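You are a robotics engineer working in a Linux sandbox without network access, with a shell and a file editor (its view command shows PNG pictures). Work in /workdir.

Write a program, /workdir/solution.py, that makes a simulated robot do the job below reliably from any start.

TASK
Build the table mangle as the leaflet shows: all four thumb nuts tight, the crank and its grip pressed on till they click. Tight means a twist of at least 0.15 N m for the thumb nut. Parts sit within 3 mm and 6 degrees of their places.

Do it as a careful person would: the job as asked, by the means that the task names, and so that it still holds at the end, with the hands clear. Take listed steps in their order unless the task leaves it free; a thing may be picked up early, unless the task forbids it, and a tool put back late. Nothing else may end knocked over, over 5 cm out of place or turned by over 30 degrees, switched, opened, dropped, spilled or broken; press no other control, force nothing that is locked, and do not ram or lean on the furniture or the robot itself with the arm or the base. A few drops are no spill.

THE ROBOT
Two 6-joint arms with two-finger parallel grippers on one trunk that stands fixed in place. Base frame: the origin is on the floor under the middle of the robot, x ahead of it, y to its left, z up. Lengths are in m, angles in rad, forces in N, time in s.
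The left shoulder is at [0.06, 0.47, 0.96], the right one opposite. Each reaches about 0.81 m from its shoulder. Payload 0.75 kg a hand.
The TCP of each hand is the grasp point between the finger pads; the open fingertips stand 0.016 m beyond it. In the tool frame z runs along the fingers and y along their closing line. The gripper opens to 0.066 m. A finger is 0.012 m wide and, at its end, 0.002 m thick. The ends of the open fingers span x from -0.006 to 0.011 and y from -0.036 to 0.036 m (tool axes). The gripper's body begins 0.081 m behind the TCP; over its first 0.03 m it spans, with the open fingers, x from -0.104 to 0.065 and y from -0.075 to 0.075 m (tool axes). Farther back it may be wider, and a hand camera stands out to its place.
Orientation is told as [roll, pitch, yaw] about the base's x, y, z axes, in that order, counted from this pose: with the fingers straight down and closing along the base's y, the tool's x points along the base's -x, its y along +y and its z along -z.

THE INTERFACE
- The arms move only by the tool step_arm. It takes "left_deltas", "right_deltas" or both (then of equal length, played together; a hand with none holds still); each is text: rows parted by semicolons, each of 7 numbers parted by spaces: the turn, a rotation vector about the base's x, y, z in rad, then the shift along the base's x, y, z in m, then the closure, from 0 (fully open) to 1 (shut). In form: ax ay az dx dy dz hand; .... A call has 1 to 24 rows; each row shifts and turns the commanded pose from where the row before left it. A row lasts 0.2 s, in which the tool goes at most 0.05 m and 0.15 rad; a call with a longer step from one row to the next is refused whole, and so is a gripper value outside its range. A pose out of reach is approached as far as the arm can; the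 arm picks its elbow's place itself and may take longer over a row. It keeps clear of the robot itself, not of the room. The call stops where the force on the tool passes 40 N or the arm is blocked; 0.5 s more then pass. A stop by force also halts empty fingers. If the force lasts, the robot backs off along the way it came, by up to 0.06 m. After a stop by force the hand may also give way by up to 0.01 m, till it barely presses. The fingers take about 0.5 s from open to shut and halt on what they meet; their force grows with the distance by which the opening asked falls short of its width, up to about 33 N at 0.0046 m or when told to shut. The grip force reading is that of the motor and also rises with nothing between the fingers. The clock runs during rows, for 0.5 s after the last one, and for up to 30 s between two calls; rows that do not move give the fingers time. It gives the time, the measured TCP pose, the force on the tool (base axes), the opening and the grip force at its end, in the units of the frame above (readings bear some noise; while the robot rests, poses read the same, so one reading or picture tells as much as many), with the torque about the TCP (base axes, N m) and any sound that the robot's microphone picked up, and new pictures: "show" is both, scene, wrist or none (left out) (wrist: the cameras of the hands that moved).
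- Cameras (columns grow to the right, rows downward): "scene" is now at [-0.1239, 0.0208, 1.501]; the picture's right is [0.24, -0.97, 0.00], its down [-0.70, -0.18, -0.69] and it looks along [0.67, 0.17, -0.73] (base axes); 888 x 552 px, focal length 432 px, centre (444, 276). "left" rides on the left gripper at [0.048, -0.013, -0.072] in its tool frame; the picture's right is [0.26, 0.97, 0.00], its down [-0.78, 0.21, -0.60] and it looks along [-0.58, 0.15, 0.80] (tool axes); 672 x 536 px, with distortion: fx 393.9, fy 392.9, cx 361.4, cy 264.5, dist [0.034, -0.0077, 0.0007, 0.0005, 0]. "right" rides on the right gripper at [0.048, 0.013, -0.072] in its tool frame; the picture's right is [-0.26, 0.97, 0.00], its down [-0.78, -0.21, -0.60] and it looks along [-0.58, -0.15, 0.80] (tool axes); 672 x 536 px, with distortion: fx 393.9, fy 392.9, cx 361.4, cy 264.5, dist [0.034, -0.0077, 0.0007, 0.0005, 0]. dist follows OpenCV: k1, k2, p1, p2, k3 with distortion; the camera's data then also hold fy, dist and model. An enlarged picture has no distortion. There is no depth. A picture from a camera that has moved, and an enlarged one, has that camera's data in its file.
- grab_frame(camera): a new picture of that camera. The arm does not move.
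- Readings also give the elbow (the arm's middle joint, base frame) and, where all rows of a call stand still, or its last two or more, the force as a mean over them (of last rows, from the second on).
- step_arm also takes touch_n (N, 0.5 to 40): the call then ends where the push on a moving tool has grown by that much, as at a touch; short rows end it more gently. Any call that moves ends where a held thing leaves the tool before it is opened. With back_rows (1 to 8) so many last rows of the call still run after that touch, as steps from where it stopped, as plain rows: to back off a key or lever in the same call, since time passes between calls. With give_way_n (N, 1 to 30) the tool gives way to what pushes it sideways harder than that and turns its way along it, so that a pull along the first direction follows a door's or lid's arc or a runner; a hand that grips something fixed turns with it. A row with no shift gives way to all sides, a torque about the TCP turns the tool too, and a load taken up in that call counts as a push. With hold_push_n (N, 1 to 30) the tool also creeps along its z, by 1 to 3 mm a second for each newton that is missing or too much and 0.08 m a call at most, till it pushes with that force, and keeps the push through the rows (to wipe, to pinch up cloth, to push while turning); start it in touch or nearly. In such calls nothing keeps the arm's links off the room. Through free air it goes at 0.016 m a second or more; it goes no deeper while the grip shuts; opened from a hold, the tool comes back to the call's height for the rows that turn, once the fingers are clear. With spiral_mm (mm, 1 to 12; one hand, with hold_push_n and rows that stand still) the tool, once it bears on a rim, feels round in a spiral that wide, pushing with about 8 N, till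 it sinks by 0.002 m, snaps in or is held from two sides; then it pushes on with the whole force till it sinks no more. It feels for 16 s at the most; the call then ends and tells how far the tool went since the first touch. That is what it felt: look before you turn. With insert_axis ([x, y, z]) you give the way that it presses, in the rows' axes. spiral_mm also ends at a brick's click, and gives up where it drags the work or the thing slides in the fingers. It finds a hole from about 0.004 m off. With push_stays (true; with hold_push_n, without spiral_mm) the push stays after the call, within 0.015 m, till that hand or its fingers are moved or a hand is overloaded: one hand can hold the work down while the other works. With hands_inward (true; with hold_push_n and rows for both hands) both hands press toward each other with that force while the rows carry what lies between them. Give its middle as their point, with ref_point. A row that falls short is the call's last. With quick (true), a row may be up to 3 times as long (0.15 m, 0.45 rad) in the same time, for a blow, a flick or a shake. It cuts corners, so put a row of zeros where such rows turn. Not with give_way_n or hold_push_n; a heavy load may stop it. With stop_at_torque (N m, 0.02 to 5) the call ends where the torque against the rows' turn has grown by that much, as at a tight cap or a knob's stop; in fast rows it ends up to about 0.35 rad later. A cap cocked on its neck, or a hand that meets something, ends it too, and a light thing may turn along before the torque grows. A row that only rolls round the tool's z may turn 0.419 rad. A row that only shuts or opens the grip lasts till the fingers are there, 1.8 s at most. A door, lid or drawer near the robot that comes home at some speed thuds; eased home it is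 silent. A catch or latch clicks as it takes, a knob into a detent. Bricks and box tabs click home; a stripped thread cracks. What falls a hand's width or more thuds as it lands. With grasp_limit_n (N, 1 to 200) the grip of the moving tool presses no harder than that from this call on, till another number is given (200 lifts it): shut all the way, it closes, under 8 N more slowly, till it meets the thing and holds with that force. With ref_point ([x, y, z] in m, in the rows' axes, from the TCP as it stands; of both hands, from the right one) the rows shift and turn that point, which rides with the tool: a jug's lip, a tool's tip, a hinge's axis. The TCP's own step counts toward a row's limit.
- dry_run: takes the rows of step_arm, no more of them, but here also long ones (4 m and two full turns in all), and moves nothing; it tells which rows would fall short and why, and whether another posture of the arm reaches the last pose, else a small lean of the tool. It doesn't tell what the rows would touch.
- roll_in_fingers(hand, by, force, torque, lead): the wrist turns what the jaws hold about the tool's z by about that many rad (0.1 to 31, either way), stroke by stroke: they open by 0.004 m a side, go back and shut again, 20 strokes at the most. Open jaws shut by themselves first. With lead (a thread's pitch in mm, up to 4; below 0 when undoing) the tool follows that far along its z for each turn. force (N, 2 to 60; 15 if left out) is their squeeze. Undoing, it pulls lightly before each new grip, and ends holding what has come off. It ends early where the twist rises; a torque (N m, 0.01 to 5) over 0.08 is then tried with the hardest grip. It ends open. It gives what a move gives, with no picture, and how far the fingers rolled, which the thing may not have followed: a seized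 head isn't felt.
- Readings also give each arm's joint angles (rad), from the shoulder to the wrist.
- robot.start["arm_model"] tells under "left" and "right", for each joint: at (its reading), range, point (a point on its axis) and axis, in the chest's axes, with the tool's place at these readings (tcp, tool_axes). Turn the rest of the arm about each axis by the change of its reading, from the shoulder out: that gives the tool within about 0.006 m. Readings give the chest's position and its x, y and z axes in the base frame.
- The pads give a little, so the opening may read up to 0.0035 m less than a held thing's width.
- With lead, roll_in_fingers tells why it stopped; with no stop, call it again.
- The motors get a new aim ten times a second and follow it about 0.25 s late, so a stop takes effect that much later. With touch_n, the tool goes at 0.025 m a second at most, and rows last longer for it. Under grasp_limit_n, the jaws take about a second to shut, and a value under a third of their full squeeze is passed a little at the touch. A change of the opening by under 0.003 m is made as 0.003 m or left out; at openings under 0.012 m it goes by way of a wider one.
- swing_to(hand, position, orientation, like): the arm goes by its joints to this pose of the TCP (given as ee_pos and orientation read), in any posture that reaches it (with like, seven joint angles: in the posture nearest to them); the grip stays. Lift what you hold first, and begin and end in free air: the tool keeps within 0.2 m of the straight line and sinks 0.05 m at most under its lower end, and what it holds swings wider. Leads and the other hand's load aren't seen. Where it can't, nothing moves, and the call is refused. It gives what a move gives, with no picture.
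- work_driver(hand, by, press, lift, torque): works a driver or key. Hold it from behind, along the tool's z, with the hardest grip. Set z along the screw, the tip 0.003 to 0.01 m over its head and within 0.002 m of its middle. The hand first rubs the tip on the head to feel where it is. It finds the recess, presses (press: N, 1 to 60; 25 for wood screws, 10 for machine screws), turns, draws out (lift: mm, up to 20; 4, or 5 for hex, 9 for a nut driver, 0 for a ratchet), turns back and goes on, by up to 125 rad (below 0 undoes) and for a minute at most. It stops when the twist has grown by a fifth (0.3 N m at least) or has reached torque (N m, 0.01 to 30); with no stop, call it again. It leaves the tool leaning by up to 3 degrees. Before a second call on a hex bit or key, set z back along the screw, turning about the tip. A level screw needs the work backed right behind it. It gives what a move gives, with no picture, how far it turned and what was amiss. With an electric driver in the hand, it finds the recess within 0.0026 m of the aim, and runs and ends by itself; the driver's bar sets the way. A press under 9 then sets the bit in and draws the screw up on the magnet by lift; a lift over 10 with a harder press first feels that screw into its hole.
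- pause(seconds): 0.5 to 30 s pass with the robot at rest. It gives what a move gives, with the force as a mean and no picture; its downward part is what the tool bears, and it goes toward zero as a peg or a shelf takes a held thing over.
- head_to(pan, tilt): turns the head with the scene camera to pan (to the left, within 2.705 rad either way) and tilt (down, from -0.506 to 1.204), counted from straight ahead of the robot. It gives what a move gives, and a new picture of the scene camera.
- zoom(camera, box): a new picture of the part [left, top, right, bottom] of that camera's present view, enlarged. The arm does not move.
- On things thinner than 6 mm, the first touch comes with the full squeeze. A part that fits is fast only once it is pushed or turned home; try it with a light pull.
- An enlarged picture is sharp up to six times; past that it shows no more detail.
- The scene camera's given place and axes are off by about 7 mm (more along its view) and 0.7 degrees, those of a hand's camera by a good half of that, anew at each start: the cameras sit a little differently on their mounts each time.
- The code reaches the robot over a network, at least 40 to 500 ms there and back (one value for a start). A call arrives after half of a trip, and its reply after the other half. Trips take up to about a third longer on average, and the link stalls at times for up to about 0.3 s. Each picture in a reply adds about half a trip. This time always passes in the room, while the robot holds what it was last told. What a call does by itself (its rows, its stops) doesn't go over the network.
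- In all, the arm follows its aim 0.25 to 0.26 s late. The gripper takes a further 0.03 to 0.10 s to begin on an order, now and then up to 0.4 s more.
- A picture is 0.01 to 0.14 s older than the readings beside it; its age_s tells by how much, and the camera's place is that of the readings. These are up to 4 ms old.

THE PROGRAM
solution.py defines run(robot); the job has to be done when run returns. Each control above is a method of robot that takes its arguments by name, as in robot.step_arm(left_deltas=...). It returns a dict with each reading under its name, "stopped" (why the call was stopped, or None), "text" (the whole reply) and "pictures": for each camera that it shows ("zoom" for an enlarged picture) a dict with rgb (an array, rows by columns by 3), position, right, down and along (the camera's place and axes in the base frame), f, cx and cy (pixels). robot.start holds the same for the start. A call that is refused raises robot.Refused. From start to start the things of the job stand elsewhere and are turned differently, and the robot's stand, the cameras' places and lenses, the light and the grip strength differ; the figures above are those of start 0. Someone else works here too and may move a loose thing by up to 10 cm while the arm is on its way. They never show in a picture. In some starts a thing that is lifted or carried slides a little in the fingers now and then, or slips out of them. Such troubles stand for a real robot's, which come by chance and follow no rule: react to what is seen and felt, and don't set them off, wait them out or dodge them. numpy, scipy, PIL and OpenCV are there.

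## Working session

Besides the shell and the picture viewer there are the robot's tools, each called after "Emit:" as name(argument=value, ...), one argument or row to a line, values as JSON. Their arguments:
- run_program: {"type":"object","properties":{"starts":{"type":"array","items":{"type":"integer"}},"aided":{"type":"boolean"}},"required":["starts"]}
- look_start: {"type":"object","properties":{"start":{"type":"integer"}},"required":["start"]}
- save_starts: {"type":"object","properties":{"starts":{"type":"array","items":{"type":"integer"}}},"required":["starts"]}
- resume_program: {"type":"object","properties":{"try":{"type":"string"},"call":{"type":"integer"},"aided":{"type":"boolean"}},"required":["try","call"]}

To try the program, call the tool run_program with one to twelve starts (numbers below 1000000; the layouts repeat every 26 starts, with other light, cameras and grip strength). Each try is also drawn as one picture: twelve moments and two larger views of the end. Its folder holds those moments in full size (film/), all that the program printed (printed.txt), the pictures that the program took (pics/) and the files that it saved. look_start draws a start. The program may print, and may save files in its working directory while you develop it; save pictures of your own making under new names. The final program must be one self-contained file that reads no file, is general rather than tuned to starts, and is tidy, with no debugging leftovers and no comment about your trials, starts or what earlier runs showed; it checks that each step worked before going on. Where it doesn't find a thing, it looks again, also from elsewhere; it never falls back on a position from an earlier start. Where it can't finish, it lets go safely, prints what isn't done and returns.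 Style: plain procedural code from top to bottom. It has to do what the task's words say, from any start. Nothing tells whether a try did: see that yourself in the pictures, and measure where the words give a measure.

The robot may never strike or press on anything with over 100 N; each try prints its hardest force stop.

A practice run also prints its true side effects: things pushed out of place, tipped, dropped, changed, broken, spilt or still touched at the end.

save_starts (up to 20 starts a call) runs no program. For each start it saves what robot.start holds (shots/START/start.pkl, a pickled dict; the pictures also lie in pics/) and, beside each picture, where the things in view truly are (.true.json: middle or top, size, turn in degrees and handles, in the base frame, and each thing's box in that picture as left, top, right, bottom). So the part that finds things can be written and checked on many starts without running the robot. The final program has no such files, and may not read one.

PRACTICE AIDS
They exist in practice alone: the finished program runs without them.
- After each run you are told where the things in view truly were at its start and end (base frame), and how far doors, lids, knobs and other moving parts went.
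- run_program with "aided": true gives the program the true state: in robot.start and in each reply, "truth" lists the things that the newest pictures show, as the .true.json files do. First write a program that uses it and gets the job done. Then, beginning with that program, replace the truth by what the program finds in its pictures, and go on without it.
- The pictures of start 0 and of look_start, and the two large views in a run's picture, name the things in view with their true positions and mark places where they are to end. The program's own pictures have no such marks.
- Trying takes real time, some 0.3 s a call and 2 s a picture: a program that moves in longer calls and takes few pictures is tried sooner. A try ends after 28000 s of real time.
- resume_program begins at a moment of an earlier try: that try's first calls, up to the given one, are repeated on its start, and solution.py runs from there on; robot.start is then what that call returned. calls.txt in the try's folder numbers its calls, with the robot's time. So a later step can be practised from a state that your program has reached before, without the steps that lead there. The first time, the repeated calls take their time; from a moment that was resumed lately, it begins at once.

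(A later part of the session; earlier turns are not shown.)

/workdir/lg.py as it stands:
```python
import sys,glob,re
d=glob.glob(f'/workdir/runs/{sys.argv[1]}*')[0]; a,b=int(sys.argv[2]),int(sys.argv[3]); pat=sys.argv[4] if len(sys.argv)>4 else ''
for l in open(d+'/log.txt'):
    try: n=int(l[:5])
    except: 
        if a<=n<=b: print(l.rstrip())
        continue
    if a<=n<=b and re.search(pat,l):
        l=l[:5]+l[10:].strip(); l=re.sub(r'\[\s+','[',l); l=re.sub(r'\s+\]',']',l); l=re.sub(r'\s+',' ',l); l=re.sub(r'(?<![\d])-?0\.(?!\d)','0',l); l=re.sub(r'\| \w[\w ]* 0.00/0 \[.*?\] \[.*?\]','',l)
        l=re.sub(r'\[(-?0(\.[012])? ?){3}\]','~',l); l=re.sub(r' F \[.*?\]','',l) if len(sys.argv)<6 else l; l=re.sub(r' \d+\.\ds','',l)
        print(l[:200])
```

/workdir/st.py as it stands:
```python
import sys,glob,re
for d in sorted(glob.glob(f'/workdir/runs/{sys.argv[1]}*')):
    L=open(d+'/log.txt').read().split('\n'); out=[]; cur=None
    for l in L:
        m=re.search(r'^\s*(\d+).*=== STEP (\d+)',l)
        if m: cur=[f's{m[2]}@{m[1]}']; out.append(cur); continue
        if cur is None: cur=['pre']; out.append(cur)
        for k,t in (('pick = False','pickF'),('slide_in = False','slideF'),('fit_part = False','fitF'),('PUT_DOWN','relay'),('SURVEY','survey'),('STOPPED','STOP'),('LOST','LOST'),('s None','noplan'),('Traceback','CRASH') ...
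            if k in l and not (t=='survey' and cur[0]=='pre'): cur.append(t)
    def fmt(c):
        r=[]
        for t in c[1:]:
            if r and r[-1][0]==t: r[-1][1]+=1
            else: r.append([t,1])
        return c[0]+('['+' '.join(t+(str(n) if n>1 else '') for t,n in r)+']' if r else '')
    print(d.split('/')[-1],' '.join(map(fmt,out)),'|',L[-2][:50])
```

View /workdir/start0/pics/000_scene.png

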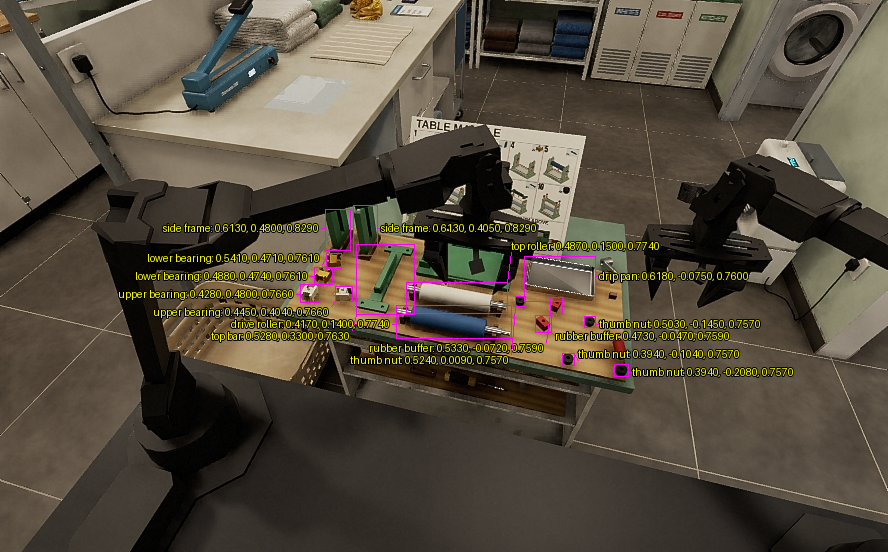

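```bash
cd /workdir && ls runs | tail -14; grep -l "REP" runs/*/log.txt; python st.py 01[5-9]; cat x1.py | head -50
```

```text
016_start1
016_start2
016_start4
017_start4
018_start4
019_start4
020_start4
021_start4
022_start4
023_start4
024_start4
025_start4
026_start4
027_start4
runs/021_start4/log.txt
runs/024_start4/log.txt
runs/025_start4/log.txt
runs/026_start4/log.txt
runs/027_start4/log.txt
015_start4 pre |  116  202  END real 92 cpu 1
016_start1 pre s0@23 s1@83 s2@117[slideF] s3@169 s4@200 s5@234 s6@295 s7@349 s8@392 s9@428[relay slideF] s10@524[relay unseated2 fitF unseated2 fitF unseated2 fitF unseated2 fitF unseated2 fitF unseated2 fitF] |  765 1265  END real 1817 cpu 144
016_start2 pre s0@24 s1@109 s2@141 s3@182[noplan] s4@218[noplan] |  220  337  END real 484 cpu 51
016_start4 pre s0@24 s1@97[slideF] s2@156 s3@203[slideF] s4@270 s5@307 s6@371 s7@423 s8@456[slideF3 fitF] s9@573[slideF3 fitF slideF3 fitF slideF3 fitF] s10@840[relay] s11@909[pickF14] | 1207 1604  END real 2604 cpu 214
017_start4 pre |  191  416  END real 242 cpu 1
018_start4 pre |  131  278  END real 150 cpu 2
019_start4 pre[STOP4] | 1015 1387  END real 1928 cpu 15
hand=cell["hands"]["left"]
raised=hand["q"]-[0,.1,0,0,0,0]; follow(cell,hand,joint_line(hand,hand["q"],raised))
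q=reachable(hand,spot(-60,100,250,FINGERS_DOWN)); follow(cell,hand,joint_line(hand,hand["q"],q))
def series(d,n,N):
    d=np.array(d)*1e-3; a=hand["aim"]+np.sign(d)*friction_of(hand,hand["q"])*3; send(cell,hand,[a]); L=[hand["q"].copy()]
    for k in range(N):
        a=hand["aim"].copy(); send(cell,hand,[a+d*(i+1)/n for i in range(n)]); L.append(hand["q"].copy())
    D=np.diff(np.array(L),axis=0)*1000; A,B=links(hand,L[-1])[2],links(hand,L[-1]+d)[2]
    dlog("dist %.1f rows %d"%(norm(A[:3,3]-B[:3,3])*1000,n),"mean",D.mean(0),"std",D.std(0).round(2).tolist())
for k,(n,s) in enumerate(((1,1),(4,1),(12,1),(24,1),(1,.25),(4,.25),(1,.1))):
    series(np.array([6,4,-8,6,6,6])*s*(-1)**k,n,14)
```

```bash
cd /workdir && python lg.py 021 909 2000 "REP|watch|spin|height|BAR|plan" | head -90; tail -5 runs/022*/log.txt runs/023*/log.txt
```

```text
 909 plan top bar [-80.5 180.5 0.2] [0.3 0.1 89.9] left cost 0.2 n1 w16 z@pick [2. 0 -10.] z@stop [0 -2. -10.] goal
 932 plan top bar [-81. 181.2 43.4] [0.3 -0.3 90.4] left cost 0.1 n1 w16 z@pick [2. 0 -10.] z@stop [0 -2. -10.] goal
 970 BAR True
 970 plan thumb nut [-199. -192.7 -0.1] [-0.2 -0.2 5.5] left cost 0.4 n1 w22 z@pick [-1. -5. -9.] z@stop [4. -3. -9.] goal
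 970 plan thumb nut [-208.7 -329. 0.3] [-0.1 0.1 0.3] left cost 0.7 n1 w22 z@pick [0 -6. -8.] z@stop [6. -3. -8.] goal
 970 plan thumb nut [-166.7 -240.9 0] [0 -0.1 1.4] left cost 0.4 n1 w22 z@pick [0 -5. -9.] z@stop [4. -3. -9.] goal
 970 plan thumb nut [-104.8 -231.7 0.3] [-0.3 -0.1 -0.5] left cost 0.4 n1 w22 z@pick [1. -5. -9.] z@stop [4. -3. -9.] goal
 989 plan thumb nut [-103. -230.6 45.7] [-0.1 -0.1 -1.5] left cost 0.2 n1 w22 z@pick [1. -5. -9.] z@stop [4. -4. -9.] goal
1013 REP down [20.9 -92.9 198.4] aim-q [-2. -3. 10. 9. -7. -9.] W [-2.3 2.8 -2.] [19. 29. -2.] tw 0.02 w 20.2 33.0
1014 height 5.9 [0.5 -0.6 5.9] [0.1 -0.4 30.1] q [710.1 606.8 1146. 51.3 811.4 5.9]
1015 REP first [26.4 -91.6 201.4] aim-q [0 -3. 14. 1. 1. -7.] W [3.4 -0.7 1.6] [10. 50. -20.] tw 0.11 w 20.2 32.9
1019 watch 6.5 in tool [4.3 0.2 16.1]
1037 watch 5.8 in tool [1.6 0.2 15.5]
1045 watch 5.4 in tool [1.5 0.2 16.8]
1057 watch 4.8 in tool [3.3 0.3 16.3]
1065 watch 4.5 in tool [3.6 0.4 17.2]
1076 watch 4.1 in tool [1.7 0.7 15.3]
1086 watch 3.7 in tool [2.2 -0.2 16.4]
1097 watch 3.6 in tool [-0.5 0 13.6]
1109 watch 3.0 in tool [2.4 0 15.5]
1118 watch 2.9 in tool [3.6 0 15.6]
1127 spin False swing 0.3 tilt 31.264440125265676
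1128 watch 2.5 in tool [3. -0.7 15.8]
1129 REP shut 1.5 [21. -92.8 192.7] aim-q [-1. 1. 0 6. 4. -7.] W [-3.7 3.1 -0.4] [-14. -32. 1.] tw -0.06 w 21.2 9.5
1130 REP orbit [22.5 -92. 193.8] aim-q [0 0 2. 3. 1. -7.] W [4.6 -3.5 3.7] [18. 43. -10.] tw 0.04 w 21.2 9.7
1131 REP orbit [24.1 -91.7 194.5] aim-q [-1. -1. 3. 6. 0 -8.] W [8.4 -6.2 3.4] [12. 43. -10.] tw 0.09 w 21.2 9.8
1132 REP orbit [25.3 -91.9 195.1] aim-q [-1. -1. 4. 2. -1. -4.] W [-4.2 2.4 -0.6] [-8. -1. 7.] tw 0.07 w 21.2 9.4
1133 REP orbit [26.2 -93.2 195.8] aim-q [-2. -2. 4. 0 1. -6.] W [15.2 -11. 6.3] [21. 27. -16.] tw -0.01 w 21.2 10.0
1137 watch 2.5 in tool [0.1 -2.1 12.5]
1139 REP shut 3 [20.6 -93. 193.4] aim-q [0 0 4. 5. -5. -3.] W [-6.5 5.7 0.2] [-3. 8. -5.] tw 0.00 w 20.9 16.0
1140 REP orbit [21.8 -91.6 194.2] aim-q [0 -2. 6. 6. -7. -6.] W [-8.1 7.2 0] [-23. -2. 3.] tw 0.09 w 20.9 16.3
1141 REP orbit [23.2 -91.2 195.] aim-q [0 -3. 9. 3. -8. -3.] W [-13.3 10.4 -2.8] [-14. -17. 10.] tw 0.04 w 20.9 16.2
1142 REP orbit [24.5 -91.5 195.7] aim-q [-1. -4. 9. 4. -6. -4.] W [-2.1 2.3 0.2] [-1. -5. 6.] tw 0.03 w 20.9 15.9
1143 REP orbit [25.6 -92.3 196.2] aim-q [-2. -5. 11. 5. -6. -8.] W [-12.6 8.4 -2.4] [-16. -29. 18.] tw 0.02 w 20.9 16.1
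1147 watch 2.6 in tool [3.6 -0.6 14.7]
1149 REP shut 20 [20.8 -93.4 194.5] aim-q [-2. 0 1. 5. -3. 0] W [0.4 1.2 0.6] [-22. -15. 0] tw 0.03 w 20.5 33.1
1150 REP orbit [22.1 -92.7 195.3] aim-q [0 -3. 8. 2. -7. 3.] W [2.3 0.4 0.1] [-18. 0 4.] tw 0.10 w 20.5 33.4
1151 REP orbit [23.5 -92.3 196.1] aim-q [0 -5. 12. 5. -10. -1.] W [11.1 -8.2 3.7] [37. 36. -8.] tw 0.00 w 20.5 32.6
1152 REP orbit [24.1 -91.4 196.6] aim-q [-1. 3. -3. 5. 0 -6.] W [-9.7 6.3 -2.2] [-30. -22. 16.] tw 0.09 w 20.5 33.0
1153 REP orbit [25.1 -91.6 197.2] aim-q [-2. 0 1. 5. 1. -8.] W [3.9 -1.7 0.5] [-4. 3. 9.] tw 0.10 w 20.5 33.1
1157 watch 2.5 in tool [2.3 2.1 13.2]
1160 REP shut [21.4 -93.8 193.6] aim-q [0 -1. 4. 1. 0 0] W [5.2 -5. 1.5] [25. 34. -4.] tw -0.00 w 20.9 32.8
1161 REP j0 20 [20.2 -95.1 193.6] aim-q [15. 0 3. 12. 2. -7.] W [5.1 1.1 0.8] [-23. -16. 7.] tw 0.09 w 20.9 33.2
1162 REP j0 50 [17.9 -99.7 194.4] aim-q [35. -1. 3. 18. 11. 4.] W [19.3 -6. 4.9] [31. 23. 7.] tw 0.02 w 20.5 32.5
1163 REP j0 -20 [22.3 -92.8 193.7] aim-q [-16. 1. -1. -5. 7. -8.] W [-4.7 -1.2 -0.5] [-52. -3. -2.] tw 0.18 w 20.5 32.8
1164 REP j0 -50 [26.1 -88. 193.7] aim-q [-33. 1. 0 -19. 5. -10.] W [-10.7 -2.8 0.2] [-44. 5. -6.] tw 0.14 w 20.9 33.0
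1165 REP j0 0 [21.7 -92.8 193.6] aim-q [1. 1. 0 4. 4. -4.] W [-1.5 1.7 -0.5] [-19. -3. 4.] tw 0.10 w 20.9 33.2
1166 REP j3 40 [22. -92.9 194.1] aim-q [9. 1. 0 9. 5. 8.] W [4.6 -2.1 -0.4] [39. -5. 2.] tw -0.15 w 20.5 32.5
1167 REP j3 -40 [21.3 -92.7 193.9] aim-q [-5. 1. 2. -11. -1. -14.] W [-5.3 3.5 0] [-64. 19. 2.] tw 0.35 w 20.5 33.3
1168 REP j3 0 [21.7 -92.7 194.1] aim-q [0 0 3. 8. -1. -3.] W [6.8 -5.6 1.4] [39. 19. -2.] tw -0.10 w 20.5 32.5
1169 REP j4 20 [21.6 -92.4 194.1] aim-q [0 1. 1. 8. 20. -5.] W [12.8 -10.7 1.7] [-33. -31. 1.] tw 0.02 w 20.5 33.0
1170 REP j4 -20 [22. -93.6 194.2] aim-q [1. 0 2. 1. -14. -1.] W [-0.4 0.6 -1.5] [27. 55. -5.] tw 0.06 w 20.5 32.5
1171 REP j4 0 [21.9 -93.3 194.1] aim-q [0 1. 1. 5. 5. -7.] W [-0.4 -0.1 -3.1] [-41. -16. 2.] tw 0.12 w 20.5 33.1
1172 REP j2 10 [21.7 -92.1 194.4] aim-q [3. 2. 11. -1. 0 -2.] W [-3.5 3.1 -0.2] [-33. -28. 4.] tw 0.06 w 20.5 33.0
1173 REP j2 -10 [21. -92.4 194.7] aim-q [2. 2. -7. -2. -5. 1.] W [-5.7 5.5 -2.5] [7. 33. 2.] tw 0.11 w 20.5 32.7
1174 REP j2 0 [20.6 -92.5 194.8] aim-q [1. 1. 6. 0 -11. 2.] W [-16.8 14.8 -5.8] [-21. -37. 1.] tw -0.05 w 20.2 32.7
1175 REP j1 15 [21.2 -92.7 194.5] aim-q [1. 16. 6. 3. -6. -2.] W [-6.6 5.7 1.6] [14. 53. -3.] tw 0.12 w 20.2 33.0
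1176 REP j1 -15 [20.6 -92.6 194.8] aim-q [0 -14. 8. 3. -12. -6.] W [-8. 7.8 -8.7] [-44. -20. 4.] tw 0.13 w 20.2 33.5
1177 REP j1 0 [21.1 -92.8 194.6] aim-q [2. 1. 5. -3. -6. 2.] W [-6. 5.8 -5.] [-32. -20. 2.] tw 0.07 w 20.2 32.8
1178 REP j5 20 [21.2 -92.3 194.7] aim-q [1. 1. 5. 4. -8. 1.] W [1.4 -1.3 -2.7] [-2. 8. 2.] tw 0.05 w 20.2 33.2
1179 REP j5 -20 [20.8 -92.7 194.6] aim-q [1. 0 7. -3. -10. -9.] W [-12.9 10.9 -6.7] [-30. -10. 7.] tw 0.14 w 20.2 32.9
1180 REP j5 0 [20.9 -92.5 194.5] aim-q [0 1. 6. 3. -8. -6.] W [-8.7 9.6 -6.] [-32. -7. -3.] tw 0.07 w 20.2 32.9
1183 watch 2.6 in tool [5.9 0.3 18.3]tail: option used in invalid context -- 5
```

```bash
cd /workdir && for r in 020 022 023; do echo == $r; grep -c . runs/$r*/log.txt; python lg.py $r 1000 2000 "TEXT|watch|spin|height|BAR|STOP|CRASH|roll|tw " | head -40; done
```

```text
== 020
282
1006 BAR True
1040 height 6.1 [0.2 0.1 6.1] [-0.2 -0.3 -135.] grasp [3.5 0.1 24.2] [173.5 -46.7 0.7]
1044 height 6.0 in tool [3.3 -0.8 16.1]
1046 height 6.0 in tool [2.6 2.8 16.9]
1053 height 5.6 in tool [0.3 0 16.2]
1060 height 5.2 in tool [-0.1 -1.6 15.5]
1068 height 4.7 in tool [-0.6 -0.3 15.9]
1075 height 4.5 in tool [0.2 -0.9 13.5]
1080 height 4.2 in tool [0.1 -0.7 12.1]
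1088 height 3.7 in tool [-0.3 0.4 14.6]
1093 height 3.1 in tool [-0.2 0.7 16.]
1103 height 2.9 in tool [0.1 -0.3 15.9]
1109 height 2.6 in tool [0.4 -0.8 12.2]
1119 height 2.3 in tool [-1.5 -2.4 14.2]
1126 height 2.0 in tool [-0.7 -0.8 12.]
1135 height 1.7 in tool [-0.9 -1.1 15.1]
1141 height 1.2 in tool [0.8 -1.2 13.6]
1147 height 1.0 in tool [1.1 0.1 12.1]
1154 height 0.5 in tool [-0.1 0.4 16.2]
1161 height 1.0 in tool [-0.8 -1. 12.1]
1168 height 0.9 in tool [-1. 0.4 13.8]
1174 height 1.0 in tool [0.2 0.7 14.2]
1176 STOPPED step_arm stopped in row 6 (left hand): the held thing left the tool; the commanded pose is now the measured one
1187 height 0.6 in tool [-6.9 -2.3 14.9]
== 022
10
== 023
10
```

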